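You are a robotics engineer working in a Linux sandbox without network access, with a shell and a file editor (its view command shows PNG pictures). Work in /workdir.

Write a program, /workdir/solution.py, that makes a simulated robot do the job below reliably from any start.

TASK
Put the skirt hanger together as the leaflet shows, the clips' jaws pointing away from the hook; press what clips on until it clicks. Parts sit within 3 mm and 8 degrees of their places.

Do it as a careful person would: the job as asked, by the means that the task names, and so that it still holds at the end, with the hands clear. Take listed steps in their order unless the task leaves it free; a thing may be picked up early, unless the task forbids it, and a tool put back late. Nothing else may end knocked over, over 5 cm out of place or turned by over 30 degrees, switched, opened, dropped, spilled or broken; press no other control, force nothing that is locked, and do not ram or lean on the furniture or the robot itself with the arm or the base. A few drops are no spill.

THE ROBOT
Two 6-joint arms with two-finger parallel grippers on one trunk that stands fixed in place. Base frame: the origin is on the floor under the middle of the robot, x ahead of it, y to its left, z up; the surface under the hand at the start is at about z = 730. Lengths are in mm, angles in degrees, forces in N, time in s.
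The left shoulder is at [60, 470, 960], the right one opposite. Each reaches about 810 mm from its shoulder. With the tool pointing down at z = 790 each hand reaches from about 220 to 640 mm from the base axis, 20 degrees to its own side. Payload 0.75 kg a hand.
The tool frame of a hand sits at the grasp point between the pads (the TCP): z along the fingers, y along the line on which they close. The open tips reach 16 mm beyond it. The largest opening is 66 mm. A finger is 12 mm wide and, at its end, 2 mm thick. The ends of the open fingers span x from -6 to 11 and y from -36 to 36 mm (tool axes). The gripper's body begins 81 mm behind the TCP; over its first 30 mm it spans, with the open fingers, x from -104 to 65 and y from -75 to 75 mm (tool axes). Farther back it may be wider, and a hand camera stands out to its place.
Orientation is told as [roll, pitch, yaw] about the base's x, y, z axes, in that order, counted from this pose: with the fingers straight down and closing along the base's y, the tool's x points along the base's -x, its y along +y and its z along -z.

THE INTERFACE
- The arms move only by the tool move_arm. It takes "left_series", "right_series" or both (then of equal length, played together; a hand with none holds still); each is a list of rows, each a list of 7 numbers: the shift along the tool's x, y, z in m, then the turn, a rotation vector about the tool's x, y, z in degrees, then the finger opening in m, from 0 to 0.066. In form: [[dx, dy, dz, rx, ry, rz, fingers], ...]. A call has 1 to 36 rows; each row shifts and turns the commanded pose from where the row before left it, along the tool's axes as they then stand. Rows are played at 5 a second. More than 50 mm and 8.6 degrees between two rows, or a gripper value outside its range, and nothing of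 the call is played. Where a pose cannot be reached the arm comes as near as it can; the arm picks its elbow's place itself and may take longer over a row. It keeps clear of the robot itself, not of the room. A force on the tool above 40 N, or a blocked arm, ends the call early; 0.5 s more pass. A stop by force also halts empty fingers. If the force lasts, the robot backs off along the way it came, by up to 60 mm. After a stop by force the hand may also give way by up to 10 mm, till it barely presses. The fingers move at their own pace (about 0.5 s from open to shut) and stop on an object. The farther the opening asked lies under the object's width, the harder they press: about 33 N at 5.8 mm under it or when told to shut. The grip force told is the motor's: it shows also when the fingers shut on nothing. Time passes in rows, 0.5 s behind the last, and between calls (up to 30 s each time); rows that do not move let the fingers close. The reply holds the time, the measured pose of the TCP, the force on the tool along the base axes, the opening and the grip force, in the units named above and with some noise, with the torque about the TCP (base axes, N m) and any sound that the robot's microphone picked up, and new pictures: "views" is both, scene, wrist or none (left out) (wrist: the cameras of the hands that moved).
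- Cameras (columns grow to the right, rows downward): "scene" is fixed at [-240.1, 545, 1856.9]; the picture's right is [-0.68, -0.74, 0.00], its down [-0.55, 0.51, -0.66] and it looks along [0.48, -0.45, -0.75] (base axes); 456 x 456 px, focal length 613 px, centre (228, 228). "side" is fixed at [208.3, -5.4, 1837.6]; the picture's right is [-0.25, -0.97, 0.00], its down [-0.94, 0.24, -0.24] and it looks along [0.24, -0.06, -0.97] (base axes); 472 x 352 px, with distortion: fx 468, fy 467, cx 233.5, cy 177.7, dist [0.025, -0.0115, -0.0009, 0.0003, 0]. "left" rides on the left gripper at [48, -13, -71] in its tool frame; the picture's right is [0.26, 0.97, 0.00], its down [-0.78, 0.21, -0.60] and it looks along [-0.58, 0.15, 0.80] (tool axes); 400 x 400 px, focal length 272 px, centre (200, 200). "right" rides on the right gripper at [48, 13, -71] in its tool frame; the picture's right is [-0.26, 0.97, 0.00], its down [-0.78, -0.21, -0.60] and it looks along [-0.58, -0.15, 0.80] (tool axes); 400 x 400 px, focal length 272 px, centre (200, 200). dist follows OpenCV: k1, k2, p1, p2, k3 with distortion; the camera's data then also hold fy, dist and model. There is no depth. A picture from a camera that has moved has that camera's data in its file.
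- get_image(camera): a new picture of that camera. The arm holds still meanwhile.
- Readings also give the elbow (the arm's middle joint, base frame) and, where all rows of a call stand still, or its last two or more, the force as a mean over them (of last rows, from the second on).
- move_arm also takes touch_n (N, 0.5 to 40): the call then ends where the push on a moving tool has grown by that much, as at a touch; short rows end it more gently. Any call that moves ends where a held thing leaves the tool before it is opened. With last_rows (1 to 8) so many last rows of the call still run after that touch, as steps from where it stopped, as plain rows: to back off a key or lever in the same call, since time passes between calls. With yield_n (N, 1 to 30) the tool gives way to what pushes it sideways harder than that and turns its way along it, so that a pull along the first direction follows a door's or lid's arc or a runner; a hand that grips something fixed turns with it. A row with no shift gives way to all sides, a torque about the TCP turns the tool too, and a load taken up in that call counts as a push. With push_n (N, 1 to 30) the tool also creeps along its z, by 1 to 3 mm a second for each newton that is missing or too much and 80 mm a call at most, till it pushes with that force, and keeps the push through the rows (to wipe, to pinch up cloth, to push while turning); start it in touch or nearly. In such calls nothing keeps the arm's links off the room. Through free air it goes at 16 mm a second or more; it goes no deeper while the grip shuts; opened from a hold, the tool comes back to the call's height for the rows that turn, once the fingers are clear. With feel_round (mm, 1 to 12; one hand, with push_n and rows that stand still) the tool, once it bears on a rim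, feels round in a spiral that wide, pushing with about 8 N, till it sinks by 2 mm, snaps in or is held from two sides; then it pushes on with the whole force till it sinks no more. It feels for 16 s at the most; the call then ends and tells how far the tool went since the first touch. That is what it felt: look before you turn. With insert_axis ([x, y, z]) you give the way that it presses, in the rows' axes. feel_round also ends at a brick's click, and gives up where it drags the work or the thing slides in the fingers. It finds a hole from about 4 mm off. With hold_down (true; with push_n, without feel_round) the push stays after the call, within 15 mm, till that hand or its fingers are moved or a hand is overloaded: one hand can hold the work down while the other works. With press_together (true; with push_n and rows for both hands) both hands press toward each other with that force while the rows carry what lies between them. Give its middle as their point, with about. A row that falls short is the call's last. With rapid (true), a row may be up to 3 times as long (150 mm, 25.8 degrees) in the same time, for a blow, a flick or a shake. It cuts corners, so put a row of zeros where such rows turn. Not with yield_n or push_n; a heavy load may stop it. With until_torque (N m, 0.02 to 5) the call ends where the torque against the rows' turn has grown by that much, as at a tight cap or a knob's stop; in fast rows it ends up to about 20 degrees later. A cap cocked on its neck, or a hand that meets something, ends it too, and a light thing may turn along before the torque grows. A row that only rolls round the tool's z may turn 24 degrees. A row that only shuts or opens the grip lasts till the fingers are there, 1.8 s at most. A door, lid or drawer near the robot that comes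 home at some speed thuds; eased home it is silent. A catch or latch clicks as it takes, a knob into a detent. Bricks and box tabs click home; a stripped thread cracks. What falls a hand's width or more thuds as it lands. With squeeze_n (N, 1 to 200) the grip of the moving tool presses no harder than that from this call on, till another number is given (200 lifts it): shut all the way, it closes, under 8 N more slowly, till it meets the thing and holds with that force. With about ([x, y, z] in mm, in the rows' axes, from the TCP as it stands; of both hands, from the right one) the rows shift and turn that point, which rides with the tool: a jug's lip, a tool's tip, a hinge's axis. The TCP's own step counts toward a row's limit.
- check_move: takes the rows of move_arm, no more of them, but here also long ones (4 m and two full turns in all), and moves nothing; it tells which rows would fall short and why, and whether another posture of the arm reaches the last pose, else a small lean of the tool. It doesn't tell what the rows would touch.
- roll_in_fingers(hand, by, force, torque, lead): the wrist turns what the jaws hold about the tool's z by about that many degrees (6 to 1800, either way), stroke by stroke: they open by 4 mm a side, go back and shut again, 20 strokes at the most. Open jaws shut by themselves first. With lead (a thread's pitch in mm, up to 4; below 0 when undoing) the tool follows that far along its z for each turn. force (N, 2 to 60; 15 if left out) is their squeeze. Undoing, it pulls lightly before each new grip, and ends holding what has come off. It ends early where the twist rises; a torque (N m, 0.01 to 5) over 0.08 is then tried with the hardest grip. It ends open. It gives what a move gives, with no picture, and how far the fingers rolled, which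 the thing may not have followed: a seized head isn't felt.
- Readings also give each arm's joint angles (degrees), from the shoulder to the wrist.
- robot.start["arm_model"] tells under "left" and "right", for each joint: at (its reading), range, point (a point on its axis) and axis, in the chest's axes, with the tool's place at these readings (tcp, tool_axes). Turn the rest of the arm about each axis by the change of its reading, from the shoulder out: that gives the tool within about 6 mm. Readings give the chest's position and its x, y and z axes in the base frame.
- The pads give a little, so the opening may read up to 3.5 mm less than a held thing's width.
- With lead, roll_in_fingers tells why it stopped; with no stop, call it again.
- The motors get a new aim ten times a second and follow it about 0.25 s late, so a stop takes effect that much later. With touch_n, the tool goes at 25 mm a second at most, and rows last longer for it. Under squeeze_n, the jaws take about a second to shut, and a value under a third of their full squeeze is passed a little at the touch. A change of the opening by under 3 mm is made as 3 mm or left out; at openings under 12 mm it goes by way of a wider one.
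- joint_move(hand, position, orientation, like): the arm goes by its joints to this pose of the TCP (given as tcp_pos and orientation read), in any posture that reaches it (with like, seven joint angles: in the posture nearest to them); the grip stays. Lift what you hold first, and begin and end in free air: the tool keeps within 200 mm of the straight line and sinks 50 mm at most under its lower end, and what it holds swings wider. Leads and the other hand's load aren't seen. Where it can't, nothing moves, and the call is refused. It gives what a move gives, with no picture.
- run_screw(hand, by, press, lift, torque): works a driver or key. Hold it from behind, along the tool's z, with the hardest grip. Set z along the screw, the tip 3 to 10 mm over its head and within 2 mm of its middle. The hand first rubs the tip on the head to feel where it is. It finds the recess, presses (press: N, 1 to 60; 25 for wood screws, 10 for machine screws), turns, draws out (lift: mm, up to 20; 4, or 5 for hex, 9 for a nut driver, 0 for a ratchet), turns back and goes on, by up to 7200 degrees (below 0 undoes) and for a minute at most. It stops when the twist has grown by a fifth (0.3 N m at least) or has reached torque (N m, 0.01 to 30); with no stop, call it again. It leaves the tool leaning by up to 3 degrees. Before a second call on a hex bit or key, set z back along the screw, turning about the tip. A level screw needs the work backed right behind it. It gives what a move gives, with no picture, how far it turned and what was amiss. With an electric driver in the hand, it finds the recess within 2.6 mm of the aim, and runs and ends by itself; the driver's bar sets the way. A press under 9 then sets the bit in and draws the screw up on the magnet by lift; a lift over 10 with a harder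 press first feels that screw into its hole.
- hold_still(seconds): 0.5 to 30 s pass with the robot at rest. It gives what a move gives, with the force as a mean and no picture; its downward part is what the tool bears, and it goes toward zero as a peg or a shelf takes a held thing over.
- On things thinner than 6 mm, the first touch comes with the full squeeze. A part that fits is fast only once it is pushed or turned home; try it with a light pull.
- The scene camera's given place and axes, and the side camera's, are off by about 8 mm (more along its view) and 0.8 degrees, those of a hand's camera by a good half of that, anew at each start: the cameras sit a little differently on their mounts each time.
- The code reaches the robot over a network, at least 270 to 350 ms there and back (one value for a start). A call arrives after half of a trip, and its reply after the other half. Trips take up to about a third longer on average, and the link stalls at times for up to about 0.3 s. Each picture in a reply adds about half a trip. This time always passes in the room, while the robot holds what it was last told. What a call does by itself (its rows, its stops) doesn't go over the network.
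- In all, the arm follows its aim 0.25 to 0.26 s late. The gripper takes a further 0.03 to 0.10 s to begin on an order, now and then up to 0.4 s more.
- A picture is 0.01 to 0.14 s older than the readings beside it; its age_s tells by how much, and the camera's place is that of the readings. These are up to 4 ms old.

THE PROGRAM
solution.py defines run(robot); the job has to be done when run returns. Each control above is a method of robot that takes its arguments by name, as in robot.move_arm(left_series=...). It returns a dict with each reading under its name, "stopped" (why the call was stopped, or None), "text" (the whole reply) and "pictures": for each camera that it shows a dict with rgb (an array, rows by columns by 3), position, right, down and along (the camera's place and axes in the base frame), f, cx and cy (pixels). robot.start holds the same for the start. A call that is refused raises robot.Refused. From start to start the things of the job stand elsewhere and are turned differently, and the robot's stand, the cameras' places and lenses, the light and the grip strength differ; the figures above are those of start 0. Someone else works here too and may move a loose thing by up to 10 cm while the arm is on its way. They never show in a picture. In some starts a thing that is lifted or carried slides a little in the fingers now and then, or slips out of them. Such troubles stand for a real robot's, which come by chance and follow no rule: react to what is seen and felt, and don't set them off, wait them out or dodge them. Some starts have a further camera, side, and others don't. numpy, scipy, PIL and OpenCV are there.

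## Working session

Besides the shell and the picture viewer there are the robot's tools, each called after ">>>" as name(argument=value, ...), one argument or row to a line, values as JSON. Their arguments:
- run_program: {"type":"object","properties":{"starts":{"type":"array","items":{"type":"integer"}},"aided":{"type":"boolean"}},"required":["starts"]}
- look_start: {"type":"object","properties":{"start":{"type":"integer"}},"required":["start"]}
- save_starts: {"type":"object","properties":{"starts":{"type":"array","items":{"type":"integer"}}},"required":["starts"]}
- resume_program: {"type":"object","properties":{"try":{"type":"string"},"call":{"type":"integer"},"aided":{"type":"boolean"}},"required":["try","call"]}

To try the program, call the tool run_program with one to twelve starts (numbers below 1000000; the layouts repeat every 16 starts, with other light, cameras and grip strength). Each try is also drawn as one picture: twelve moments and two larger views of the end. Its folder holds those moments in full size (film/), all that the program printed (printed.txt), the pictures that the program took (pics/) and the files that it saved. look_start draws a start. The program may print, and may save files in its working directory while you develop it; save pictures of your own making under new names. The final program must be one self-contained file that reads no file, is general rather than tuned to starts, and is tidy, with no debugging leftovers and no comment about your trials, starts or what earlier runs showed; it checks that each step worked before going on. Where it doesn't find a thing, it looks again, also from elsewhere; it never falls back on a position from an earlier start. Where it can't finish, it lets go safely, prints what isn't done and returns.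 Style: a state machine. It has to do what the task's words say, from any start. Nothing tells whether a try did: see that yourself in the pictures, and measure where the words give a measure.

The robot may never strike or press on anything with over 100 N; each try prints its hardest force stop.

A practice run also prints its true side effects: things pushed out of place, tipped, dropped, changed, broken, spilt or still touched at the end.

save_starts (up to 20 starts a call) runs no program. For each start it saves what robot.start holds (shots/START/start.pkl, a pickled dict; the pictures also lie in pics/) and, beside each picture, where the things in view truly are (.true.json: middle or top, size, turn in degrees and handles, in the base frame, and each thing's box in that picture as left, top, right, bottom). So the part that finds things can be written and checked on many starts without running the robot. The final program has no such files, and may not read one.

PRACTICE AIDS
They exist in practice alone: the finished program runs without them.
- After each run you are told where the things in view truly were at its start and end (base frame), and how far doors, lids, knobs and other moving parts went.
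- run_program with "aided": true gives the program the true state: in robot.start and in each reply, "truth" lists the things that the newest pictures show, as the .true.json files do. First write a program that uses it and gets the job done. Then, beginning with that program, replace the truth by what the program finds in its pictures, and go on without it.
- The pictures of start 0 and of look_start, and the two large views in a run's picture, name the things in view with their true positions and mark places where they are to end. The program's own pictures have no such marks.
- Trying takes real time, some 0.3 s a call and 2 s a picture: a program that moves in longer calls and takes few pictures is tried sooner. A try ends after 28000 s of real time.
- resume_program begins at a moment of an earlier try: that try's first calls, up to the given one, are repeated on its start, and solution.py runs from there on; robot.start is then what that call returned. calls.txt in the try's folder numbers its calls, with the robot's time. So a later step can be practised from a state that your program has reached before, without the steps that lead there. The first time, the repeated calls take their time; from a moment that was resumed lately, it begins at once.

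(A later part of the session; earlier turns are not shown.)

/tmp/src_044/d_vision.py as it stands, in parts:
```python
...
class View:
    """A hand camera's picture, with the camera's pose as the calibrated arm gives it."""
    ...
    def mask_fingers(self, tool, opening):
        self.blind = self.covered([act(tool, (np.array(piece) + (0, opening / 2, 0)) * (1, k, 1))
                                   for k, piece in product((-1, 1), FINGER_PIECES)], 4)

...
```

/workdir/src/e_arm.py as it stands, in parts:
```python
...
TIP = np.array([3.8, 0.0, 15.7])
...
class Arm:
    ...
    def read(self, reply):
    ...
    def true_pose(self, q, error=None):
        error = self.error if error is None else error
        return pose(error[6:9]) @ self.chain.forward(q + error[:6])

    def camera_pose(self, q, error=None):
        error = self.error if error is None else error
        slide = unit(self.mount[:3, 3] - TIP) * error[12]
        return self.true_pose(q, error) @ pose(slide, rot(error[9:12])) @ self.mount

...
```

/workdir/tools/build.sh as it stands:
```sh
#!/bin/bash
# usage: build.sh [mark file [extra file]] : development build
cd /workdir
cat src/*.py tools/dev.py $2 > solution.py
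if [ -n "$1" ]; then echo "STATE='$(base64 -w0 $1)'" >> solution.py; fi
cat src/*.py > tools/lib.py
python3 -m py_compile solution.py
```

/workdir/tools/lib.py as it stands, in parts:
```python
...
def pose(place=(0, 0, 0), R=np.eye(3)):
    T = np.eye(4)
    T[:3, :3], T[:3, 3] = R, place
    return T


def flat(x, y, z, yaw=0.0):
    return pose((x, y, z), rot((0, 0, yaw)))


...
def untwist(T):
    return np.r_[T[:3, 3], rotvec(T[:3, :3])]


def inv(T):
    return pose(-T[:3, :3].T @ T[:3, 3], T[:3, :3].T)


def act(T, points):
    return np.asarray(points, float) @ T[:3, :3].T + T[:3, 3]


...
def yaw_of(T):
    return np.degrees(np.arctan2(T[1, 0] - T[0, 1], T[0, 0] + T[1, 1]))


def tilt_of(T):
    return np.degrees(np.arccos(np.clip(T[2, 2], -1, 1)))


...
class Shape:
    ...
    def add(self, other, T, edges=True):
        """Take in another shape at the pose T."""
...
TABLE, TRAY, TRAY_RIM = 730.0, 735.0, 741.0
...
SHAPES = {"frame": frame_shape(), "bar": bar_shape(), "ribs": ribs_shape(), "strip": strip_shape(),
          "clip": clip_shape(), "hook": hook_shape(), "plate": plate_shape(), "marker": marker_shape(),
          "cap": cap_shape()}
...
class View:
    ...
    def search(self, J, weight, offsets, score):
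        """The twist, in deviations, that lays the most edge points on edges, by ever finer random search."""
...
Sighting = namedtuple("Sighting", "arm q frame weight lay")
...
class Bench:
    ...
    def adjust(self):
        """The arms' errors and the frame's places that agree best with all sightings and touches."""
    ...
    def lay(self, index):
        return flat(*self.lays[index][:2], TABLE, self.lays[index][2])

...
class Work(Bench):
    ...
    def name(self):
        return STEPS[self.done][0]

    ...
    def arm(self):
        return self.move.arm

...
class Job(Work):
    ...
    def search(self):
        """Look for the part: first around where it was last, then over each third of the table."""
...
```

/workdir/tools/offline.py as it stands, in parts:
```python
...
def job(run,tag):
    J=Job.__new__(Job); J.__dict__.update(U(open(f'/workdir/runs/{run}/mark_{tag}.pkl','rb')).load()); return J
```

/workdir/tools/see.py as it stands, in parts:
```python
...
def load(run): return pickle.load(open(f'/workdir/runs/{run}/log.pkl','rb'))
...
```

```bash
cd /workdir; awk '/MARK ready/{exit} {print}' runs/044_start168/out.txt | cut -c1-150 | grep -E "sight|search|sound|error|see frame|drag|mount"; sed -n 1,140p src/d_vision.py
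```

```text
#6 search 0.77 [ 384. -150.] 164.95
#7 sight right 279.3 0.82 [-15.8    6.73  -2.53  -0.93  -2.12  -2.43]
#9 sight right 289.95 0.85 [  6.61   9.54 -11.65   2.07   0.28   0.03]
#11 sight right 300.33 0.2 [ 1.59 -2.09  1.59 -0.33 -0.37  0.17]
#13 sight right 442.91 0.88 [-4.63  0.64  0.41 -1.61 -1.02 -0.15]
#14 sight right 389.87 0.78 [ 1.43 -0.58 -0.16  1.08 -0.18  0.17]
#15 sight right 380.34 0.73 [-1.34 -3.11  0.96 -0.18  0.12 -0.  ]
#16 sight right 392.38 0.8 [ 2.62 -1.93  0.55 -0.32  0.7  -0.  ]
#20 search 0.55 [ 416. -184.] 171.13
#21 sight left 373.23 0.79 [ 21.77 -10.76  10.73   5.45  -1.06   0.29]
#23 sight left 464.37 0.93 [-4.8  -3.8   4.53 -0.95  1.7   1.03]
#24 sight left 408.79 0.87 [ 0.81  2.09  2.28  0.28  0.32 -0.05]
#25 sight left 257.61 0.83 [ 0.57 -0.59  1.01  0.06 -0.33  0.03]
#27 sight left 284.85 0.9 [-0.06  1.    0.06  0.72  0.42  0.26]
#28 sight left 399.07 0.93 [-0.04  0.21  0.46 -0.23 -0.16 -0.06]
#31 see frame right 292.49 0.8 [-0.48 -1.87 -4.14 -0.09 -0.75 -0.16]
#42 drag right (51.2 86.0 17.2 y0.0 t180.0) 18 18
#44 see frame right 342.94 0.93 [-0.6  -1.99  2.32 -0.49 -0.09 -0.07]
#49 dragged 25.1 [-6.3 -5.7  3. ]
#52 see frame right 323.5 0.94 [-0.34 -3.8   4.23 -0.25  0.34 -0.41]
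#54 see frame left 398.69 0.92 [ 1.07 -1.08  0.53  0.06 -0.33 -0.25]
#56 sound left [327.34 -26.34 730.  ] 0.07 [-5.7  9.1  5.2]
#57 error [-0.6  -0.02  0.44 -0.75  3.05 -3.51  4.2   1.96 -0.15  0.1  -0.11  0.08 -0.22]
#59 see frame right 363.24 0.85 [-0.41 -0.12  3.64 -0.24  0.44  0.18]
#61 sound right [ 325.72 -216.03  730.  ] 2.13 [-5.3 -6.6 26.2]
#64 sound right [ 396.06 -161.48  730.  ] 1.54 [-11.  -11.4  17.1]
#65 error [ 1.6  -0.27 -0.24 -2.64  0.39 -3.7   4.64  7.01 -4.06 -0.18  0.17 -0.08  3.68]
# ---------------------------------------------------------------------------- vision

Fit = namedtuple("Fit", "pose seen share information")


def tones(rgb, white):
    """Red against green, green against blue and brightness, all as logarithms against the table's."""
    t = np.log(rgb + 6) - white
    return t[..., 0] - t[..., 1], t[..., 1] - t[..., 2], t.mean(-1)


def table_white(rgb):
    """The table's colour: the bright, nearly grey part of a picture of it."""
    t = np.log(cv2.GaussianBlur(rgb[:230].astype(np.float32), (0, 0), 1) + 6)
    a, b, light = t[..., 0] - t[..., 1], t[..., 1] - t[..., 2], t.mean(-1)
    grey = (np.abs(a - 0.06) < 0.12) & (np.abs(b - 0.11) < 0.16) & (light > np.percentile(light, 30))
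    return np.median(t[grey] if grey.sum() > 2000 else t.reshape(-1, 3), axis=0)


def likeness(tone, stuff):
    """How much colours look like a stuff, from 0 to 1."""
    a, b, light = tone
    grey = ramp(np.abs(a), 0.2, 0.1) * ramp(b, 0.24, 0.12)
    if stuff == WOOD:
        return ramp(b + 0.5 * a, 0.14, 0.28) * ramp(a, 0.0, 0.08) * ramp(b, 0.8, 0.65)
    if stuff == BROWN:
        return ramp(a - 0.6 * b, 0.02, 0.1) * ramp(a, 0.05, 0.13) * ramp(b, -0.08, -0.01)
    if stuff == PINK:
        return ramp(a - b, 0.15, 0.4) * ramp(b, 0.08, 0.0)
    if stuff == YELLOW:
        return ramp(b, 0.45, 0.7)
    if stuff == GREEN:
        return ramp(a, -0.1, -0.2)
    if stuff == DARK:
        return grey * ramp(light, -0.15, -0.45)
    return grey


def contrast(inner, outer, stuff):
    """How much a change from the inner to the outer colour looks like the outline of a stuff."""
    darker = outer[2] - inner[2]
    change = np.sqrt(darker ** 2 + 4 * (inner[0] - outer[0]) ** 2 + 4 * (inner[1] - outer[1]) ** 2)
    if stuff == STEEL:
        return ramp(change, 0.04, 0.3) * (0.3 + 0.7 * likeness(inner, STEEL))
    if stuff == HOLE:
        return np.maximum(ramp(-darker, 0.1, 0.5), 0.6 * ramp(change, 0.05, 0.4))
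    if stuff in (RIB, FINGER):
        return ramp(darker, 0.15, 0.6)
    if stuff == PIN:
        return np.maximum(ramp(outer[0] + outer[1] - inner[0] - inner[1], 0.05, 0.2), ramp(darker, 0.3, 0.8))
    if stuff == LABEL:
        return np.clip(likeness(outer, PINK) - likeness(inner, PINK), 0, 1)
    gate = np.clip(likeness(inner, stuff) - likeness(outer, stuff), 0, 1)
    if stuff in (DARK, BROWN):
        gate = np.maximum(gate, 0.7 * ramp(darker, 0.15, 0.6) * ramp(inner[2], -0.2, -0.6))
    return gate


class View:
    """A hand camera's picture, with the camera's pose as the calibrated arm gives it."""

    def __init__(self, picture, camera, white):
        self.rgb = cv2.GaussianBlur(picture["rgb"].astype(np.float32), (0, 0), 0.6)
        self.f, self.centre = picture["f"], np.array([picture["cx"], picture["cy"]]) - 0.5
        self.camera, self.white = camera, white
        self.size = np.array(self.rgb.shape[1::-1])
        self.blind = np.zeros(self.rgb.shape[:2], np.uint8)

    def pixels(self, points):
        """Where points, given in the camera's frame, lie in the picture."""
        return points[..., :2] / np.maximum(points[..., 2:], 1) * self.f + self.centre

    def covered(self, bodies, margin):
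        """The pixels that convex bodies, given by their corners, cover or come near."""
        mask = np.zeros(self.rgb.shape[:2], np.uint8)
        for corners in bodies:
            uv = self.pixels(act(inv(self.camera), corners))
            cv2.fillConvexPoly(mask, cv2.convexHull(np.clip(uv, -2e4, 2e4).astype(np.int32)), 1)
        return cv2.dilate(mask, cv2.getStructuringElement(cv2.MORPH_ELLIPSE, (2 * margin + 1,) * 2))

    def mask_fingers(self, tool, opening):
        self.blind = self.covered([act(tool, (np.array(piece) + (0, opening / 2, 0)) * (1, k, 1))
                                   for k, piece in product((-1, 1), FINGER_PIECES)], 4)

    def looks_like(self, stuff):
        """How much each pixel looks like a stuff. Brown parts may cover the wood; steel is grey, but gleams."""
        tone = tones(self.rgb, self.white)
        if stuff == WOOD:
            return np.maximum(likeness(tone, WOOD), likeness(tone, BROWN))
        gleam = cv2.morphologyEx(tone[2].astype(np.float32), cv2.MORPH_TOPHAT, np.ones((19, 19), np.uint8))
        return likeness(tone, stuff) * (ramp(gleam, 0.05, 0.2) if stuff == STEEL else 1)

    def sample(self, image, uv, border=cv2.BORDER_REPLICATE):
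        uv = uv.astype(np.float32)
        return cv2.remap(image, uv[..., 0], uv[..., 1], cv2.INTER_LINEAR, borderMode=border)

    def shows(self, points):
        """Which points, given in the camera's frame, lie in the picture and clear of the fingers."""
        uv = self.pixels(points)
        inside = (points[..., 2] > 20) & (uv > 2).all(-1) & (uv < self.size - 3).all(-1)
        u, v = np.moveaxis(np.clip(uv, 0, self.size - 1).round().astype(int), -1, 0)
        return inside & (self.blind[v, u] == 0)

    def visible(self, shape, T, others):
        """The shape's edge points that should show, with their normals in the picture and their weights."""
        M = inv(self.camera) @ T
        eye = inv(M)[:3, 3]
        points, out, outline, crease = shape.contour(eye)
        i = np.flatnonzero((outline | crease) & self.shows(act(M, points)))
        pixel = act(M, points[i])[:, 2:] / self.f
        beside = out[i] * pixel * 2.5
        lost = shape.hides(eye, points[i] + unit(eye - points[i]) * (1 + shape.radius[i, None]))
        lost |= outline[i] & shape.hides(eye, points[i] + beside, np.where(shape.crisp[i], -1, shape.stuff[i]))
        for other, where in others:
            A = inv(where) @ T
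            for side in (beside, -beside):
                lost |= other.hides(act(A, eye), act(A, points[i] + side))
        i = i[~lost]
        uv = self.pixels(act(M, points[i]))
        run = (self.pixels(act(M, points[i] + 0.1 * shape.along[i])) - uv) * 10
        normal = unit(run)[:, ::-1] * (1, -1)
        normal *= np.sign((normal * (self.pixels(act(M, points[i] + 0.1 * out[i])) - uv)).sum(1))[:, None]
        weight = np.minimum(np.linalg.norm(run, axis=1) * shape.length[i] / 3, 1.5)
        return i, uv, normal, weight, crease[i]

    def profiles(self, uv, normal, stuff, crease, span):
        """Along each normal: offsets, how much each looks like the edge, and the edge's exact offset."""
        offsets = np.arange(-span - 3, span + 3.01, 0.5)
        grid = uv[:, None] + normal[:, None] * offsets[None, :, None]
        run = normal[:, None, ::-1] * (1, -1)
        rgb = sum(self.sample(self.rgb, grid + k * run) for k in (-1, 0, 1)) / 3
        tone = np.array(tones(rgb, self.white))
        inner, outer = np.roll(tone, 4, 2), np.roll(tone, -4, 2)
        gate = np.zeros(rgb.shape[:2])
        for s in np.unique(stuff):
            gate[stuff == s] = contrast(inner[:, stuff == s], outer[:, stuff == s], s)
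        fold = crease & np.isin(stuff, (BROWN, DARK, YELLOW))
        fall = inner[2, fold] - outer[2, fold]
        gate[fold] = np.maximum(ramp(fall, 0.05, 0.4), 0.4 * ramp(-fall, 0.05, 0.4))
        slope = np.linalg.norm(np.roll(rgb, -1, 1) - np.roll(rgb, 1, 1), axis=-1)
```

```bash
cd /workdir; cat > /tmp/tab.py <<'E'
import glob,re,sys,numpy as np
for r in sorted(sum([glob.glob('runs/%s*'%p) for p in sys.argv[1:]],[])):
    L=open(r+'/out.txt').read().split('\n')
    snd={'left':[],'right':[]}; err=[]; tries=0; z={'left':[],'right':[]}; sh={'left':[],'right':[]}; ready=False
    for l in L:
        m=re.search(r'sound (\w+) \[.*?\] (\S+) \[(.*)\]',l)
        if m: snd[m[1]].append('%.1f/%d'%(float(m[2]),float(m[3].split()[2])))
        m=re.search(r' error \[(.*)\]',l)
        if m: err.append(float(m[1].split()[-1]))
        m=re.search(r' IN \w+ (\d+)',l)
        if m: tries+=int(m[1])
        if 'MARK ready' in l: ready=True
        m=re.search(r'see frame (\w+) \S+ (\S+) \[',l)
        if m and ready: sh[m[1]].append(float(m[2]))
    print(r[5:],'L',' '.join(snd['left']),'R',' '.join(snd['right']),'slide',err,'tries',tries,'share L %.2f R %.2f'%(np.median(sh['left']),np.median(sh['right'])))
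E
python3 /tmp/tab.py 038 040 044
```

```text
038_start128 L 2.6/16 R 1.7/22 0.4/14 slide [1.66, -1.13] tries 14 share L 0.77 R 0.82
038_start139 L 0.2/13 R 2.2/23 0.2/13 slide [-0.14, 0.97] tries 9 share L 0.79 R 0.79
038_start145 L 0.5/13 R 1.0/25 0.1/12 slide [0.14, 1.58] tries 8 share L 0.84 R 0.75
038_start146 L 0.7/5 R 0.7/22 0.8/14 slide [-0.19, -0.19] tries 4 share L 0.81 R 0.79
040_start147 L -0.2/10 R 0.7/21 0.4/12 slide [-0.11, -0.39] tries 0 share L 0.75 R 0.81
040_start148 L 0.5/13 R 2.1/27 -0.0/14 slide [-0.42, 0.21] tries 4 share L 0.78 R 0.78
040_start149 L 1.3/12 R 1.8/20 0.6/14 slide [-0.3, 0.66] tries 6 share L 0.84 R 0.75
040_start150 L 1.4/11 R 0.4/24 0.7/15 slide [0.71, -0.34] tries 5 share L 0.77 R 0.81
040_start151 L 0.2/12 R -0.4/20 0.2/12 slide [-0.34, 0.38] tries 13 share L 0.79 R 0.80
040_start152 L 0.8/14 R 0.7/21 -0.1/14 slide [0.13, -0.21] tries 0 share L 0.79 R 0.84
040_start153 L 0.7/10 R -0.3/16 -0.1/14 slide [-0.26, -0.74] tries 4 share L 0.81 R 0.86
040_start154 L 1.2/17 R 2.2/20 0.5/14 slide [-0.34, 0.32] tries 5 share L 0.84 R 0.75
040_start156 L 1.1/12 R 0.1/19 0.3/11 slide [-0.51, -0.28] tries 5 share L 0.83 R 0.84
040_start158 L 1.2/12 R 0.4/20 0.1/15 slide [0.33, -0.4] tries 4 share L 0.82 R 0.83
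044_start160 L 2.5/13 R 1.2/22 0.2/12 slide [1.03, -1.45] tries 11 share L 0.80 R 0.83
044_start161 L 1.8/11 R 0.7/24 0.7/15 slide [0.69, -0.46] tries 8 share L 0.75 R 0.80
044_start162 L 0.7/12 R 0.9/25 0.4/19 slide [-1.1, 0.27] tries 2 share L 0.73 R 0.77
044_start163 L -0.0/8 R 1.2/23 0.5/12 slide [0.12, -0.03] tries 3 share L 0.78 R 0.76
044_start164 L 0.9/8 R 1.9/25 0.4/11 slide [-0.21, -0.17] tries 2 share L 0.85 R 0.79
044_start165 L 0.5/15 R 1.2/22 0.6/16 slide [-0.75, 0.24] tries 6 share L 0.78 R 0.77
044_start166 L 1.9/15 R 0.8/25 1.5/15 slide [0.38, -0.27] tries 6 share L 0.75 R 0.76
044_start167 L 0.4/14 R 0.5/23 0.7/13 slide [-0.49, -1.57] tries 5 share L 0.81 R 0.81
044_start168 L 0.1/5 R 2.1/26 1.5/17 slide [-0.22, 3.68] tries 24 share L 0.86 R 0.58
044_start169 L 1.6/13 R 0.1/16 0.5/13 slide [0.19, -0.23] tries 2 share L 0.82 R 0.82
044_start170 L 1.5/15 R 0.7/23 0.1/17 slide [0.24, -0.56] tries 2 share L 0.76 R 0.81
044_start171 L 2.1/11 R 3.0/29 0.8/14 slide [0.32, 1.58] tries 5 share L 0.77 R 0.75
```

```bash
cd /workdir; cat tools/offline.py; cat tools/dev.py; ls runs/044_start168 | head -30; ls runs/044_start168/pics | head -8
```

```text
import sys,pickle,types
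sys.path.insert(0,'/workdir/tools')
import lib
from see import *
class Fake:
    class Refused(Exception): pass
class U(pickle.Unpickler):
    def persistent_load(s,k): return Fake() if k=='robot' else None if k=='plan' else getattr(lib,k)
lib.log=lambda *a:None
def job(run,tag):
    J=Job.__new__(Job); J.__dict__.update(U(open(f'/workdir/runs/{run}/mark_{tag}.pkl','rb')).load()); return J


# ---- DEV
import builtins, pickle, traceback, base64, time as _time
LOGF=open('out.txt','w'); DATA=[]; VIEWS=[]; FITS=[]; SPY=[]; JOB=[]
def log(*a):
    builtins.print('#%d'%(SPY[0].n if SPY else 0),*[np.round(x,2) if isinstance(x,(np.ndarray,float,np.floating)) else [round(float(y),2) for y in x] if isinstance(x,list) and x and isinstance(x[0],float) else x for x in a],file=LOGF); LOGF.flush()
np.set_printoptions(suppress=True,linewidth=220,precision=2)
class Spy:
    def __init__(s,robot): s.r=robot; s.start=robot.start; s.Refused=robot.Refused; s.n=0; s.calls=[('start',{},robot.start)]; SPY[:]=[s]
    def __getattr__(s,k):
        def f(**kw):
            try: r=getattr(s.r,k)(**kw)
            except s.Refused as e:
                log('     REFUSED',k,e); raise
            s.n+=1; s.calls.append((k,kw,{a:b for a,b in r.items() if a!='pictures'}))
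            extra={a:b for a,b in r.items() if not any(a.startswith(p) for p in('left_','right_','chest','time','text','pictures','truth','stopped')) and 'joints allow' not in a and 'stops so far' not in a}
            if r.get('stopped') or extra: log('     t=%s'%r.get('time'),k,'STOP' if r.get('stopped') else '',r.get('stopped') or '',extra)
            return r
        return f
    def dump(s):
        pickle.dump((s.calls,DATA,VIEWS,FITS),open('log.pkl','wb'))
def truth(robot,name=None):
    for k,kw,r in reversed(robot.calls):
        if r.get('truth'):
            t=r['truth']; t=t['things'] if isinstance(t,dict) else t
            return [x for x in t if name is None or x['name'].endswith(name)]
    return []
def TRUE(name,T):
    t=truth(SPY[0],name)
    if not t: return ''
    t=min(t,key=lambda x:np.hypot(*(np.array(x['centre'][:2])-T[:2,3])))
    return 'true(%d %d %d y%d t%d)'%(*t['centre'][:2],t['foot_top_z'][0],t['yaw'],t['tilt'])
def REL(name,frame,part):
    fr=truth(SPY[0],'frame'); ps=truth(SPY[0],name)
    if not(fr and ps): return ''
    Tf=flat(*fr[0]['centre'][:2],730,fr[0]['yaw']); est=inv(frame)@part
    tr=min((inv(Tf)@flat(*p['centre'][:2],p['foot_top_z'][0],p['yaw']) for p in ps),key=lambda T:apart(T,est))
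    return 'bias(%.1f %.1f %.1f y%.1f)'%(*(est-tr)[:3,3],wrap(yaw_of(est)-yaw_of(tr),180))
def P(T): return '(%.1f %.1f %.1f y%.1f t%.1f)'%(*T[:3,3],yaw_of(T),tilt_of(T))
_view=Arm.view
def _spy_view(self):
    v=_view(self); v.id=len(VIEWS)
    VIEWS.append(dict(n=SPY[0].n,arm=self.name,camera=v.camera,white=v.white,tool=self.tool,width=self.width,q=self.q,error=self.error,picture=self.reply['pictures'][self.name]))
    return v
Arm.view=_spy_view
_fit=View.fit
def _spy_fit(self,shape,guess,sigma,pivot=None,others=()):
    f=_fit(self,shape,guess,sigma,pivot,others)
    if hasattr(self,'id'):
        nm=lambda s:([k for k in SHAPES if SHAPES[k] is s]+['hanger%d'%JOB[0].done])[0]
        FITS.append(dict(view=self.id,shape=nm(shape),guess=guess,sigma=np.array(sigma),pivot=pivot,others=[(nm(s),T) for s,T in others],pose=f.pose,share=f.share,seen=f.seen))
    return f
View.fit=_spy_fit
def WHERE():
    import sys
    return ' '.join('%s:%d'%(f.name,f.lineno) for f in traceback.extract_tb(sys.exc_info()[2])[1:])
def HOVER(J):
    if not truth(SPY[0]): return ''
    J.arm.look(); return REL(J.name,J.frame,J.arm.tool@J.held)
class _Pickler(pickle.Pickler):
    def persistent_id(s,o):
        if o is SPY[0]: return 'robot'
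        if isinstance(o,Plan): return 'plan'
        for c in (Move,Sighting,Touch,Arm,Chain,Shape):
            if o is c: return c.__name__
class _Unpickler(pickle.Unpickler):
    def persistent_load(s,k): return SPY[0] if k=='robot' else None if k=='plan' else globals()[k]
def mark(J,tag):
    keep=[a.reply for a in J.arms]
    for a in J.arms: a.reply={}
    st={k:v for k,v in J.__dict__.items() if k not in('hanger','checkpoint','set_up','resume')}
    with open('mark_%s.pkl'%tag,'wb') as f: _Pickler(f).dump(st)
    for a,r in zip(J.arms,keep): a.reply=r
    log('MARK',tag,'t=',SPY[0].calls[-1][2].get('time'),'cpu %.0f'%_time.process_time())
STATE=None
def run(robot):
    robot=Spy(robot)
    try:
        if STATE:
            import io
            J=Job.__new__(Job); J.__dict__.update(robot=robot); J.__dict__.update(_Unpickler(io.BytesIO(base64.b64decode(STATE))).load()); JOB[:]=[J]
            J.hanger=hanger_shape(J.done)
            for a in J.arms: a.read({**robot.start,'pictures':{}})
            J.set_up=J.choose; J.checkpoint=J.resume=J.search
        else:
            J=Job(robot); JOB[:]=[J]
        J.run()
    except Exception: log(traceback.format_exc())
    log('END',JOB[0].done,'t=',robot.calls[-1][2].get('time'),'cpu %.0f'%_time.process_time())
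    robot.dump()
calls.txt
film
film.png
log.pkl
mark_1.pkl
mark_10.pkl
mark_11.pkl
mark_12.pkl
mark_13.pkl
mark_14.pkl
mark_15.pkl
mark_16.pkl
mark_2.pkl
mark_3.pkl
mark_4.pkl
mark_5.pkl
mark_6.pkl
mark_7.pkl
mark_8.pkl
mark_9.pkl
mark_ready.pkl
out.txt
pics
printed.txt
solution.py
000_left.json
000_left.png
000_right.json
000_right.png
000_scene.json
000_scene.png
000_side.json
000_side.png
```

```bash
cd /workdir; cat tools/see.py | head -50; cat > /tmp/m.py <<'E'
from offline import *
import numpy as np, glob
np.set_printoptions(suppress=True,precision=2,linewidth=200)
for run in ['044_start168','044_start171','044_start167','044_start169']:
    J=job(run,'ready')
    for a in J.arms:
        print(run,a.name,len(a.mount_fits)); 
        if run.endswith('168'): print(np.array(a.mount_fits))
        else: print(np.median(a.mount_fits,0),np.std(a.mount_fits,0))
E
cd tools; python3 /tmp/m.py 2>&1 || PYTHONPATH=. python3 /tmp/m.py
```

```text
"""python3 tools/see.py RUN [first_call last_call [scale [cols]]]: montage of the views with the fits drawn in."""
import sys,pickle
sys.path.insert(0,'/workdir/tools')
from lib import *
np.set_printoptions(suppress=True,linewidth=220,precision=2)
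for _n in range(len(STEPS)+1):
    SHAPES['hanger%d'%_n]=hanger_shape(_n)
def load(run): return pickle.load(open(f'/workdir/runs/{run}/log.pkl','rb'))
def mkview(d):
    v=View(d['picture'],d['camera'],d['white']); v.mask_fingers(d['tool'],d['width']); return v
def draw(im,v,shape,T,others,s,col):
    i,uv,n,w,c=v.visible(shape,T,others)
    for p in (uv+0.5)*s-0.5: cv2.circle(im,(int(round(p[0]*16)),int(round(p[1]*16))),8 if s<1.5 else 12,col,-1,cv2.LINE_AA,4)
def tile(d,fits,s,crop=None):
    v=mkview(d); im=cv2.resize(d['picture']['rgb'],None,fx=s,fy=s,interpolation=cv2.INTER_CUBIC).copy()
    for f in fits: draw(im,v,SHAPES[f['shape']],f['pose'],[(SHAPES[a],b) for a,b in f['others']],s,(0,255,0) if f['share']>.6 else (255,0,0))
    if crop: im=im[int(crop[1]*s):int(crop[3]*s),int(crop[0]*s):int(crop[2]*s)].copy()
    cv2.putText(im,'#%d %s '%(d['n'],d['arm'][0])+' '.join('%s%.2f'%(f['shape'][0],f['share']) for f in fits[:5]),(2,12),0,0.42,(255,255,0),1,cv2.LINE_AA)
    return im
def sheet(ims,cols,out='/workdir/v/m.png'):
    h=max(i.shape[0] for i in ims); w=max(i.shape[1] for i in ims); rows=(len(ims)+cols-1)//cols
    M=np.zeros((rows*h,min(cols,len(ims))*w,3),np.uint8)
    for k,i in enumerate(ims): M[k//cols*h:k//cols*h+i.shape[0],k%cols*w:k%cols*w+i.shape[1]]=i
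    cv2.imwrite(out,M[...,::-1])
if __name__=='__main__':
    a=sys.argv; calls,DATA,V,F=load(a[1]); lo,hi=(int(a[2]),int(a[3])) if len(a)>3 else (0,10**6)
    s=float(a[4]) if len(a)>4 else 0.8; cols=int(a[5]) if len(a)>5 else 4
    crop=[int(x) for x in a[6].split(',')] if len(a)>6 else None
    seen={}
    for k,d in enumerate(V):
        if lo<=d['n']<=hi: seen.setdefault((d['n'],d['arm']),[d,[]])[1].extend(f for f in F if f['view']==k)
    print(len(seen),'views'); sheet([tile(d,f,s,crop) for d,f in list(seen.values())[:24]],cols)
Traceback (most recent call last):
  File "/tmp/m.py", line 1, in <module>
    from offline import *
ModuleNotFoundError: No module named 'offline'Traceback (most recent call last):
  File "/tmp/m.py", line 1, in <module>
    from offline import *
  File "/workdir/tools/offline.py", line 3, in <module>
    import lib
  File "/workdir/tools/lib.py", line 9, in <module>
    import cv2
ModuleNotFoundError: No module named 'cv2'
```

```bash
cd /workdir; cat > tools/_m.py <<'E'
from offline import *
import numpy as np, glob
np.set_printoptions(suppress=True,precision=2,linewidth=200)
for tag in ('ready','16'):
  J=job('044_start168',tag)
  print(J.lays, J.right.error)
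  for s in J.sightings:
    if s.arm is not J.right: continue
    pivot = pose(act(s.arm.true_pose(s.q), (0, 0, -40)))
    seen = s.arm.camera_pose(s.q) @ s.frame; lay=J.lays[s.lay]
    m=untwist(inv(pivot) @ seen @ inv(flat(lay[0], lay[1], TABLE, lay[2])) @ pivot)
    print(s.arm.name,s.lay,s.q.round(),s.arm.true_pose(s.q)[:3,3].round(),m,np.linalg.norm(s.weight@m).round(1))
  for t in J.touches: print(t.arm.name,t.q.round(),act(t.arm.true_pose(t.q),TIP))
E
python3 tools/_m.py; python3 tools/see.py 044_start168 7 16 0.8 4
```

```text
[array([ 409.58, -156.2 ,  167.55]), array([ 398.84, -142.37,  169.21])] [ 1.6  -0.27 -0.24 -2.64  0.39 -3.7   4.64  7.01 -4.06 -0.18  0.17 -0.08  3.68]
right 1 [ 45.  -7. 127.  12.  53. -58.] [ 258. -221.  919.] [-1.48 -1.29  0.43 -0.22 -0.49  0.01] 3.2
right 1 [ 68.  45.  53. -10.  98. 142.] [280. -13. 901.] [  4.65   1.56 -15.48  -2.44   1.04  -0.31] 7.6
right 1 [ 68.  -2. 135. -23.  39.  74.] [ 222. -198.  866.] [-0.01 -0.23  0.18  0.07  0.02 -0.22] 1.3
right 1 [ 58.  31.  95.   3.  53. 146.] [290. -75. 804.] [ 0.81  1.39 -3.33 -1.25  0.37  0.15] 6.0
right 1 [ 30.  38.  69.  -4.  77. -54.] [ 505. -218.  871.] [ 2.83  0.1  -1.75  0.09  0.5  -0.02] 3.1
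right 1 [ 43.  11. 114.  13.  60.  67.] [ 291. -197.  875.] [-2.55  2.51 -1.01 -0.17 -0.56  0.05] 4.7
left [63. 60. 51.  1. 65.  4.] [326.12 -29.57 730.01]
right [ 42.  29. 117.   2.  35.   4.] [ 324.82 -217.23  729.75]
right [41. 39. 94.  2. 47.  4.] [ 397.34 -162.28  730.41]
[array([ 409.58, -156.2 ,  167.55]), array([ 394.13, -142.44,  169.09]), array([ 365.22, -119.5 ,  -90.75]), array([ 365.68, -120.98,  -90.43]), array([ 373.91, -110.75,  -89.33]), array([ 376.05, -110.41,  -88.98]), array([ 376.78, -108.5 ,  -88.54])] [ 1.4   0.14 -0.39 -2.78  0.17 -3.73 -2.41  7.43 -1.73 -0.3   0.13 -0.08  1.91]
right 1 [ 45.  -7. 127.  12.  53. -58.] [ 253. -220.  920.] [-1.4   0.02 -0.04 -0.29 -0.43  0.03] 1.9
right 1 [ 68.  45.  53. -10.  98. 142.] [275. -13. 900.] [  4.42   0.49 -17.39  -2.57   0.8   -0.25] 9.2
right 1 [ 68.  -2. 135. -23.  39.  74.] [ 216. -197.  867.] [ 0.34  0.4  -0.09  0.13 -0.05 -0.06] 1.4
right 1 [ 58.  31.  95.   3.  53. 146.] [285. -75. 804.] [-0.01  0.58 -5.13 -1.41  0.16  0.18] 8.4
right 1 [ 30.  38.  69.  -4.  77. -54.] [ 500. -219.  870.] [ 2.85 -0.09 -3.97  0.05  0.59 -0.02] 6.5
right 1 [ 43.  11. 114.  13.  60.  67.] [ 286. -197.  875.] [-2.6   1.96 -2.34 -0.22 -0.77  0.03] 4.1
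right 3 [  30.   27.  102.    1.   50. -137.] [ 428. -243.  811.] [ 0.06 -0.68  2.63 -0.2   0.1  -0.09] 6.7
right 3 [ 50.  45.  60.   1.  65. 114.] [424. -16. 853.] [ 0.45  0.69  1.53 -0.12  0.96 -0.01] 6.0
left [63. 60. 51.  1. 65.  4.] [321.72 -28.8  729.69]
right [ 42.  29. 117.   2.  35.   4.] [ 319.13 -217.65  729.94]
right [41. 39. 94.  2. 47.  4.] [ 391.82 -163.09  730.09]
7 views
```

View /workdir/v/m.png

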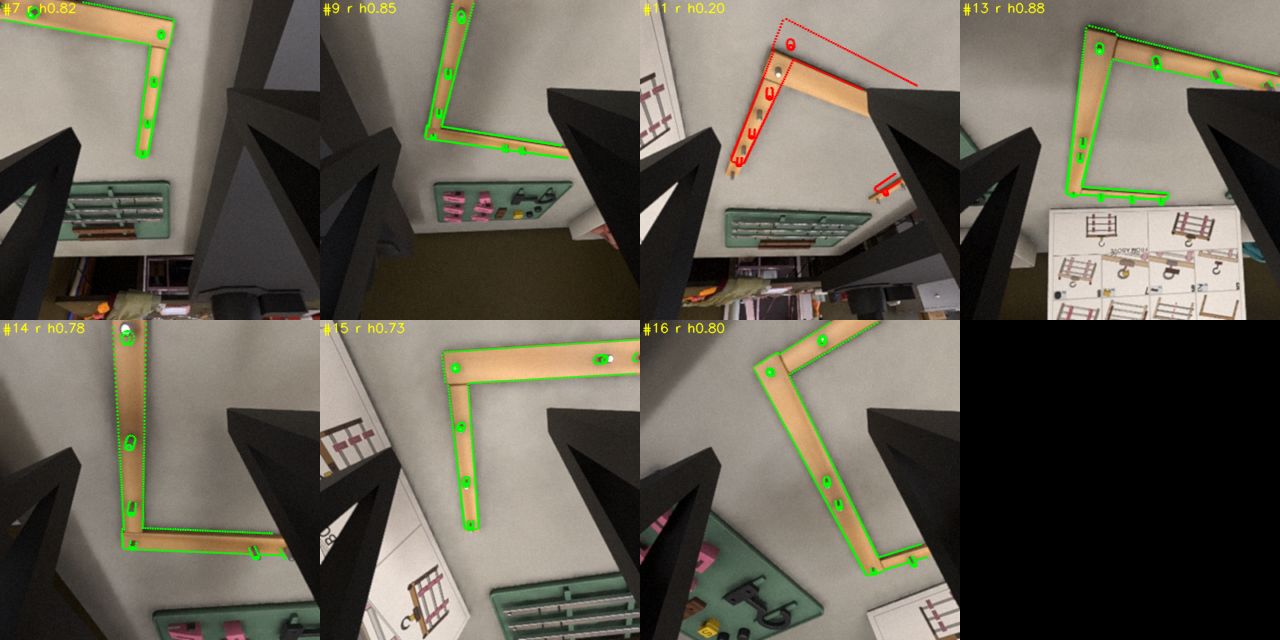

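```bash
cd /workdir; sed -n 140,200p src/d_vision.py; cat > tools/_m.py <<'E'
from offline import *
import numpy as np, glob, sys, os
np.set_printoptions(suppress=True,precision=1,linewidth=200)
def res(J,arm):
    o=[]
    for s in J.sightings:
        if s.arm is not arm: continue
        pivot = pose(act(s.arm.true_pose(s.q), (0, 0, -40)))
        seen = s.arm.camera_pose(s.q) @ s.frame; lay=J.lays[s.lay]
        m=untwist(inv(pivot) @ seen @ inv(flat(lay[0], lay[1], TABLE, lay[2])) @ pivot)
        o.append(np.linalg.norm(s.weight@m))
    return np.array(o)
def view_of(arm,d):
    v=View(d['picture'],arm.camera_pose(d['q']),d['white']); v.mask_fingers(arm.true_pose(d['q']),d['width']); return v
def holdout(J,arm,V,F,n0):
    o=[];seen=set()
    for f in F:
        d=V[f['view']]
        if d['arm']==arm.name and d['n']>n0 and f['shape'].startswith('hanger') and f['seen']>250 and d['n'] not in seen and len(seen)<14:
            seen.add(d['n']); v=view_of(arm,d)
            T=v.camera@inv(d['camera'])@f['pose']; others=[(SHAPES[a],v.camera@inv(d['camera'])@b) for a,b in f['others']]
            piv=pose(act(arm.true_pose(d['q']),(0,0,20)))
            g=v.fit(SHAPES[f['shape']],T,(4,4,4,1,1,1),piv,others); g=v.fit(SHAPES[f['shape']],g.pose,(3,3,4,1,1,1),piv,others)
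            p=act(inv(g.pose),piv[:3,3]); o.append((act(g.pose,p*(1,1,0))[2]-TABLE,tilt_of(g.pose)))
    o=np.array(o); return 'z %+.1f rms %.1f tilt %.2f'%(o[:,0].mean(),np.sqrt((o[:,0]**2).mean()),o[:,1].mean())
for run in sys.argv[1:]:
    J=job(run,'ready'); calls,_,V,F=load(run)
    n0=int([l for l in open('/workdir/runs/%s/out.txt'%run) if 'MARK ready' in l][0].split()[0][1:])
    before={a.name:(res(J,a),holdout(J,a,V,F,n0)) for a in J.arms}
    for it in range(2):
        for k,s in enumerate(J.sightings):
            d=[d for d in V if d['arm']==s.arm.name and np.allclose(d['q'],s.q)][0]
            v=view_of(s.arm,d); piv=pose(act(s.arm.true_pose(s.q),(0,0,-40)))
            fit=v.fit(SHAPES['frame'],J.lay(s.lay),(7,7,6,2,2,2.5),piv)
            spread = np.linalg.inv(fit.information + 1e-4 * np.eye(6)) + np.diag([0.4] * 3 + [0.2] * 3) ** 2
            J.sightings[k]=s._replace(frame=inv(v.camera)@fit.pose,weight=np.linalg.cholesky(np.linalg.inv(spread)).T)
        J.adjust()
    for a in J.arms: print(run[4:],a.name[0],*before[a.name],'->',res(J,a),holdout(J,a,V,F,n0),'slide %.1f'%a.error[12])
E
python3 tools/_m.py 044_start168 044_start171 044_start160 044_start167 044_start162 044_start169
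```

```text
        slope = np.linalg.norm(np.roll(rgb, -1, 1) - np.roll(rgb, 1, 1), axis=-1)
        before, after = np.roll(slope, 1, 1), np.roll(slope, -1, 1)
        free = (self.sample(self.blind, grid) == 0) & (grid > 0).all(-1) & (grid < self.size - 1).all(-1)
        score = gate * slope / (slope + 6) * ((slope >= before) & (slope > after) & free & (np.abs(offsets) <= span))
        exact = offsets + 0.25 * (before - after) / np.minimum(before - 2 * slope + after, -1e-6)
        return offsets, score, exact

    def motion(self, points, normal, pivot):
        """Pixels that edge points (camera frame) move along their normals per mm and degree about the pivot."""
        P = inv(self.camera) @ pivot
        g = np.c_[normal, -(normal * points[:, :2]).sum(1) / points[:, 2]] * self.f / points[:, 2:]
        return np.c_[g @ P[:3, :3], np.radians(np.cross(points - P[:3, 3], g)) @ P[:3, :3]]

    def search(self, J, weight, offsets, score):
        """The twist, in deviations, that lays the most edge points on edges, by ever finer random search."""
        random = np.random.default_rng(0)
        rows = np.arange(len(J))[::max(1, len(J) // 250)]
        J, weight, score = J[rows], weight[rows], score[rows].astype(np.float32)
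        reach = np.linalg.norm(J, axis=1).mean()
        tries = random.normal(size=(2500, 6)) * 1.3
        tries[0] = 0
        for spread in (0.35, 0.2, 0.1, 0.05, 0.025):
            width = max(0.8, reach * spread)
            blurred = cv2.GaussianBlur(score, (0, 0), sigmaX=2 * width, sigmaY=0.01) * 5 * width
            index = np.clip(((tries @ J.T - offsets[0]) * 2).round().astype(int), 0, len(offsets) - 1)
            merit = np.minimum(blurred, 1)[np.arange(len(J)), index] @ weight / weight.sum()
            merit -= 0.008 * (tries ** 2).sum(1)
            best = tries[np.argsort(-merit)[:25]]
            mixed = best[random.integers(25, size=(3, 1000))]
            tries = np.vstack([best, mixed[0] + 0.5 * (mixed[1] - mixed[2])
                               + random.normal(size=(1000, 6)) * spread * random.random((1000, 1))])
        return best[0]

    def fit(self, shape, guess, sigma, pivot=None, others=()):
        """The shape's pose. In the pivot's axes, the guess has the deviations or covariance sigma (shifts, turns)."""
        spread = np.diag(np.square(sigma)) if np.ndim(sigma) == 1 else sigma
        root, prior = np.linalg.cholesky(spread), np.linalg.inv(spread)
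        pivot = pose(guess[:3, 3]) if pivot is None else pivot
        T, information = guess, np.zeros((6, 6))
        for span in (None, 5, 3, 2):
            i, uv, normal, weight, crease = self.visible(shape, T, others)
            if weight.sum() < 6:
                return Fit(T, weight.sum(), 0.0, information)

            def state():
                M = inv(self.camera) @ T
                points = act(M, shape.contour(inv(M)[:3, 3])[0][i])
                return (((self.pixels(points) - uv) * normal).sum(1), self.motion(points, normal, pivot),
                        untwist(inv(pivot) @ T @ inv(guess) @ pivot))

            if span is None:
                J = state()[1] @ root
                reach = np.clip(round(3 * np.percentile(np.linalg.norm(J, axis=1), 80)), 4, 60)
                offsets, score, _ = self.profiles(uv, normal, shape.stuff[i], crease, reach)
                T = pivot @ twist(root @ self.search(J, weight, offsets, score)) @ inv(pivot) @ T
                continue
            offsets, score, exact = self.profiles(uv, normal, shape.stuff[i], crease, span)
            pick = (np.arange(len(i)), (score * np.exp(-0.5 * (offsets / (0.6 * span)) ** 2)).argmax(1))
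            found, trust = exact[pick], ramp(score[pick], 0.05, 0.4)
            for scale in (span / 2.5, span / 4, span / 5):
                moved, J, x = state()
start168 l [8.2 1.4 1.9 1.4 3.2 1.3] z +1.1 rms 1.5 tilt 0.66 -> [2.4 1.1 1.9 1.4 3.6 2. ] z +1.1 rms 1.5 tilt 0.70 slide -0.1
start168 r [3.2 7.6 1.3 6.  3.1 4.7] z +4.0 rms 4.0 tilt 0.88 -> [ 3.   6.7  2.1  5.9  5.7 12.1] z +1.9 rms 2.0 tilt 0.93 slide 1.4
start171 l [1.6 2.1 7.4 1.7 2.3 1.2] z +0.9 rms 1.1 tilt 0.57 -> [1.1 2.1 8.8 1.8 2.5 1.9] z +1.2 rms 1.3 tilt 0.63 slide 0.6
start171 r [3.6 3.4 2.4 3.  3.4 2.8] z +1.4 rms 1.5 tilt 0.54 -> [3.8 3.6 2.6 2.9 3.3 2.9] z +1.4 rms 1.5 tilt 0.55 slide 1.6
start160 l [4.6 6.1 3.  3.  2.2 5.5] z +2.0 rms 2.4 tilt 0.73 -> [1.6 4.1 2.8 4.1 1.4 7.9] z +1.3 rms 1.9 tilt 0.69 slide 0.4
start160 r [7.6 5.7 6.7 2.5 3.5 1.9] z +0.0 rms 1.0 tilt 0.51 -> [4.2 4.6 1.7 1.4 4.6 1.9] z +0.4 rms 0.9 tilt 0.54 slide -0.8
start167 l [1.7 4.1 1.6 1.  1.9 2.9] z +0.3 rms 0.9 tilt 0.40 -> [1.7 3.8 1.7 1.5 1.8 3. ] z +0.2 rms 0.8 tilt 0.37 slide -0.6
start167 r [9.9 2.3 1.8 1.5 2.7 1.7] z -0.1 rms 0.3 tilt 0.50 -> [2.5 2.  1.7 2.2 1.8 2.1] z +0.2 rms 0.3 tilt 0.50 slide -1.3
start162 l [3.9 2.1 3.7 4.  1.7 2.3] z +0.8 rms 0.9 tilt 0.40 -> [1.9 2.2 3.5 3.9 2.1 2.2] z +0.6 rms 0.7 tilt 0.41 slide -1.2
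start162 r [1.4 4.6 2.2 9.4 0.9 1.4 3.5 1.1] z +1.1 rms 1.3 tilt 0.55 -> [ 1.4  4.5  2.4 10.1  1.   1.8  3.4  1.5] z +1.0 rms 1.2 tilt 0.56 slide 0.3
start169 l [1.5 2.9 2.1 3.  2.4 2.8] z +1.1 rms 1.3 tilt 0.53 -> [1.  2.7 2.4 3.3 2.5 2.7] z +0.8 rms 1.2 tilt 0.52 slide 0.1
start169 r [3.  1.5 3.6 1.7 1.1 3.2] z -0.0 rms 0.4 tilt 0.52 -> [2.2 1.6 3.8 1.9 1.  7.5] z +0.1 rms 0.4 tilt 0.51 slide -0.1
```

```bash
cd /workdir; python3 - <<'E'
s=open('tools/_m.py').read()
i=s.index('for run in sys.argv[1:]:')
s=s[:i]+'''
def sighting(arm,d,v,fit,lay):
    spread = np.linalg.inv(fit.information + 1e-4 * np.eye(6)) + np.diag([0.4] * 3 + [0.2] * 3) ** 2
    return Sighting(arm,d['q'],inv(v.camera)@fit.pose,np.linalg.cholesky(np.linalg.inv(spread)).T,lay)
def refit(J,V):
    for k,s in enumerate(J.sightings):
        d=[d for d in V if d['arm']==s.arm.name and np.allclose(d['q'],s.q)][0]
        v=view_of(s.arm,d); piv=pose(act(s.arm.true_pose(s.q),(0,0,-40)))
        fit=max((v.fit(SHAPES['frame'],T,(4,4,5,1.3,1.3,1),piv) for T in (J.lay(s.lay),v.camera@s.frame)),key=lambda f:f.share)
        J.sightings[k]=sighting(s.arm,d,v,fit,s.lay)
    J.adjust()
def extra(J,V,F,n0):
    for arm in J.arms:
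        f=[f for f in F if V[f['view']]['arm']==arm.name and V[f['view']]['n']<=n0 and f['shape']=='hanger0'][-1]; d=V[f['view']]
        v=view_of(arm,d); piv=pose(act(arm.true_pose(d['q']),(0,0,-40)))
        fit=v.fit(SHAPES['frame'],v.camera@inv(d['camera'])@f['pose'],(4,4,5,1.3,1.3,1),piv)
        J.lays.append(np.array([*fit.pose[:2,3],yaw_of(fit.pose)])); J.sightings.append(sighting(arm,d,v,fit,len(J.lays)-1))
    J.adjust()
for run in sys.argv[1:]:
    calls,_,V,F=load(run)
    n0=int([l for l in open('/workdir/runs/%s/out.txt'%run) if 'MARK ready' in l][0].split()[0][1:])
    out={'left':[],'right':[]}
    for mode in ('none','refit','extra','both'):
        J=job(run,'ready')
        if mode in('extra','both'): extra(J,V,F,n0)
        if mode in('refit','both'): refit(J,V)
        for a in J.arms: out[a.name].append(holdout(J,a,V,F,n0))
    for k in out: print(run[4:],k[0],' | '.join(out[k]),flush=True)
'''
s=s.replace("'z %+.1f rms %.1f tilt %.2f'%(o[:,0].mean(),np.sqrt((o[:,0]**2).mean()),o[:,1].mean())","'%.1f %.2f'%(np.sqrt((o[:,0]**2).mean()),o[:,1].mean())")
open('tools/_m.py','w').write(s)
E
(python3 tools/_m.py 044_start16{0,1,2,3,4,5} > /tmp/a.txt & python3 tools/_m.py 044_start16{6,7,8,9} 044_start17{0,1} > /tmp/b.txt; wait); cat /tmp/a.txt /tmp/b.txt
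```

```text
start160 l 2.4 0.73 | 1.8 0.69 | 2.2 0.64 | 1.7 0.62
start160 r 1.0 0.51 | 1.1 0.47 | 1.0 0.48 | 1.0 0.47
start161 l 1.4 0.58 | 1.5 0.59 | 1.6 0.58 | 1.6 0.59
start161 r 1.3 0.62 | 1.3 0.64 | 1.3 0.62 | 1.2 0.63
start162 l 0.9 0.40 | 0.9 0.38 | 1.1 0.41 | 1.0 0.40
start162 r 1.3 0.55 | 1.2 0.56 | 1.2 0.55 | 1.1 0.54
start163 l 1.0 0.33 | 1.0 0.35 | 0.9 0.33 | 1.0 0.33
start163 r 1.4 0.43 | 1.4 0.44 | 1.3 0.40 | 1.3 0.40
start164 l 0.4 0.39 | 0.4 0.38 | 0.3 0.39 | 0.4 0.40
start164 r 1.1 0.83 | 1.1 0.85 | 1.1 0.79 | 1.0 0.80
start165 l 0.6 0.26 | 0.5 0.20 | 0.8 0.26 | 0.7 0.25
start165 r 0.6 0.64 | 0.6 0.34 | 0.4 0.53 | 0.5 0.33
start166 l 1.8 0.66 | 1.9 0.67 | 1.7 0.61 | 1.8 0.61
start166 r 1.8 0.57 | 1.2 0.55 | 1.6 0.53 | 1.4 0.52
start167 l 0.9 0.40 | 0.8 0.37 | 0.9 0.38 | 0.9 0.39
start167 r 0.3 0.50 | 0.3 0.48 | 0.3 0.54 | 0.3 0.53
start168 l 1.5 0.66 | 1.5 0.67 | 1.5 0.67 | 1.5 0.70
start168 r 4.0 0.88 | 3.0 1.03 | 3.6 0.85 | 2.6 0.89
start169 l 1.3 0.53 | 1.3 0.55 | 1.3 0.47 | 1.2 0.50
start169 r 0.4 0.52 | 0.4 0.52 | 0.4 0.53 | 0.4 0.51
start170 l 1.5 0.53 | 1.5 0.54 | 1.3 0.49 | 1.4 0.52
start170 r 0.6 0.51 | 0.8 0.48 | 0.7 0.48 | 0.6 0.50
start171 l 1.1 0.57 | 1.5 0.67 | 1.0 0.52 | 1.1 0.54
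start171 r 1.5 0.54 | 1.5 0.54 | 1.3 0.51 | 1.2 0.49
```

```bash
cd /workdir; tools/build.sh "" exp/drops.py
```

```text
(no output)
```

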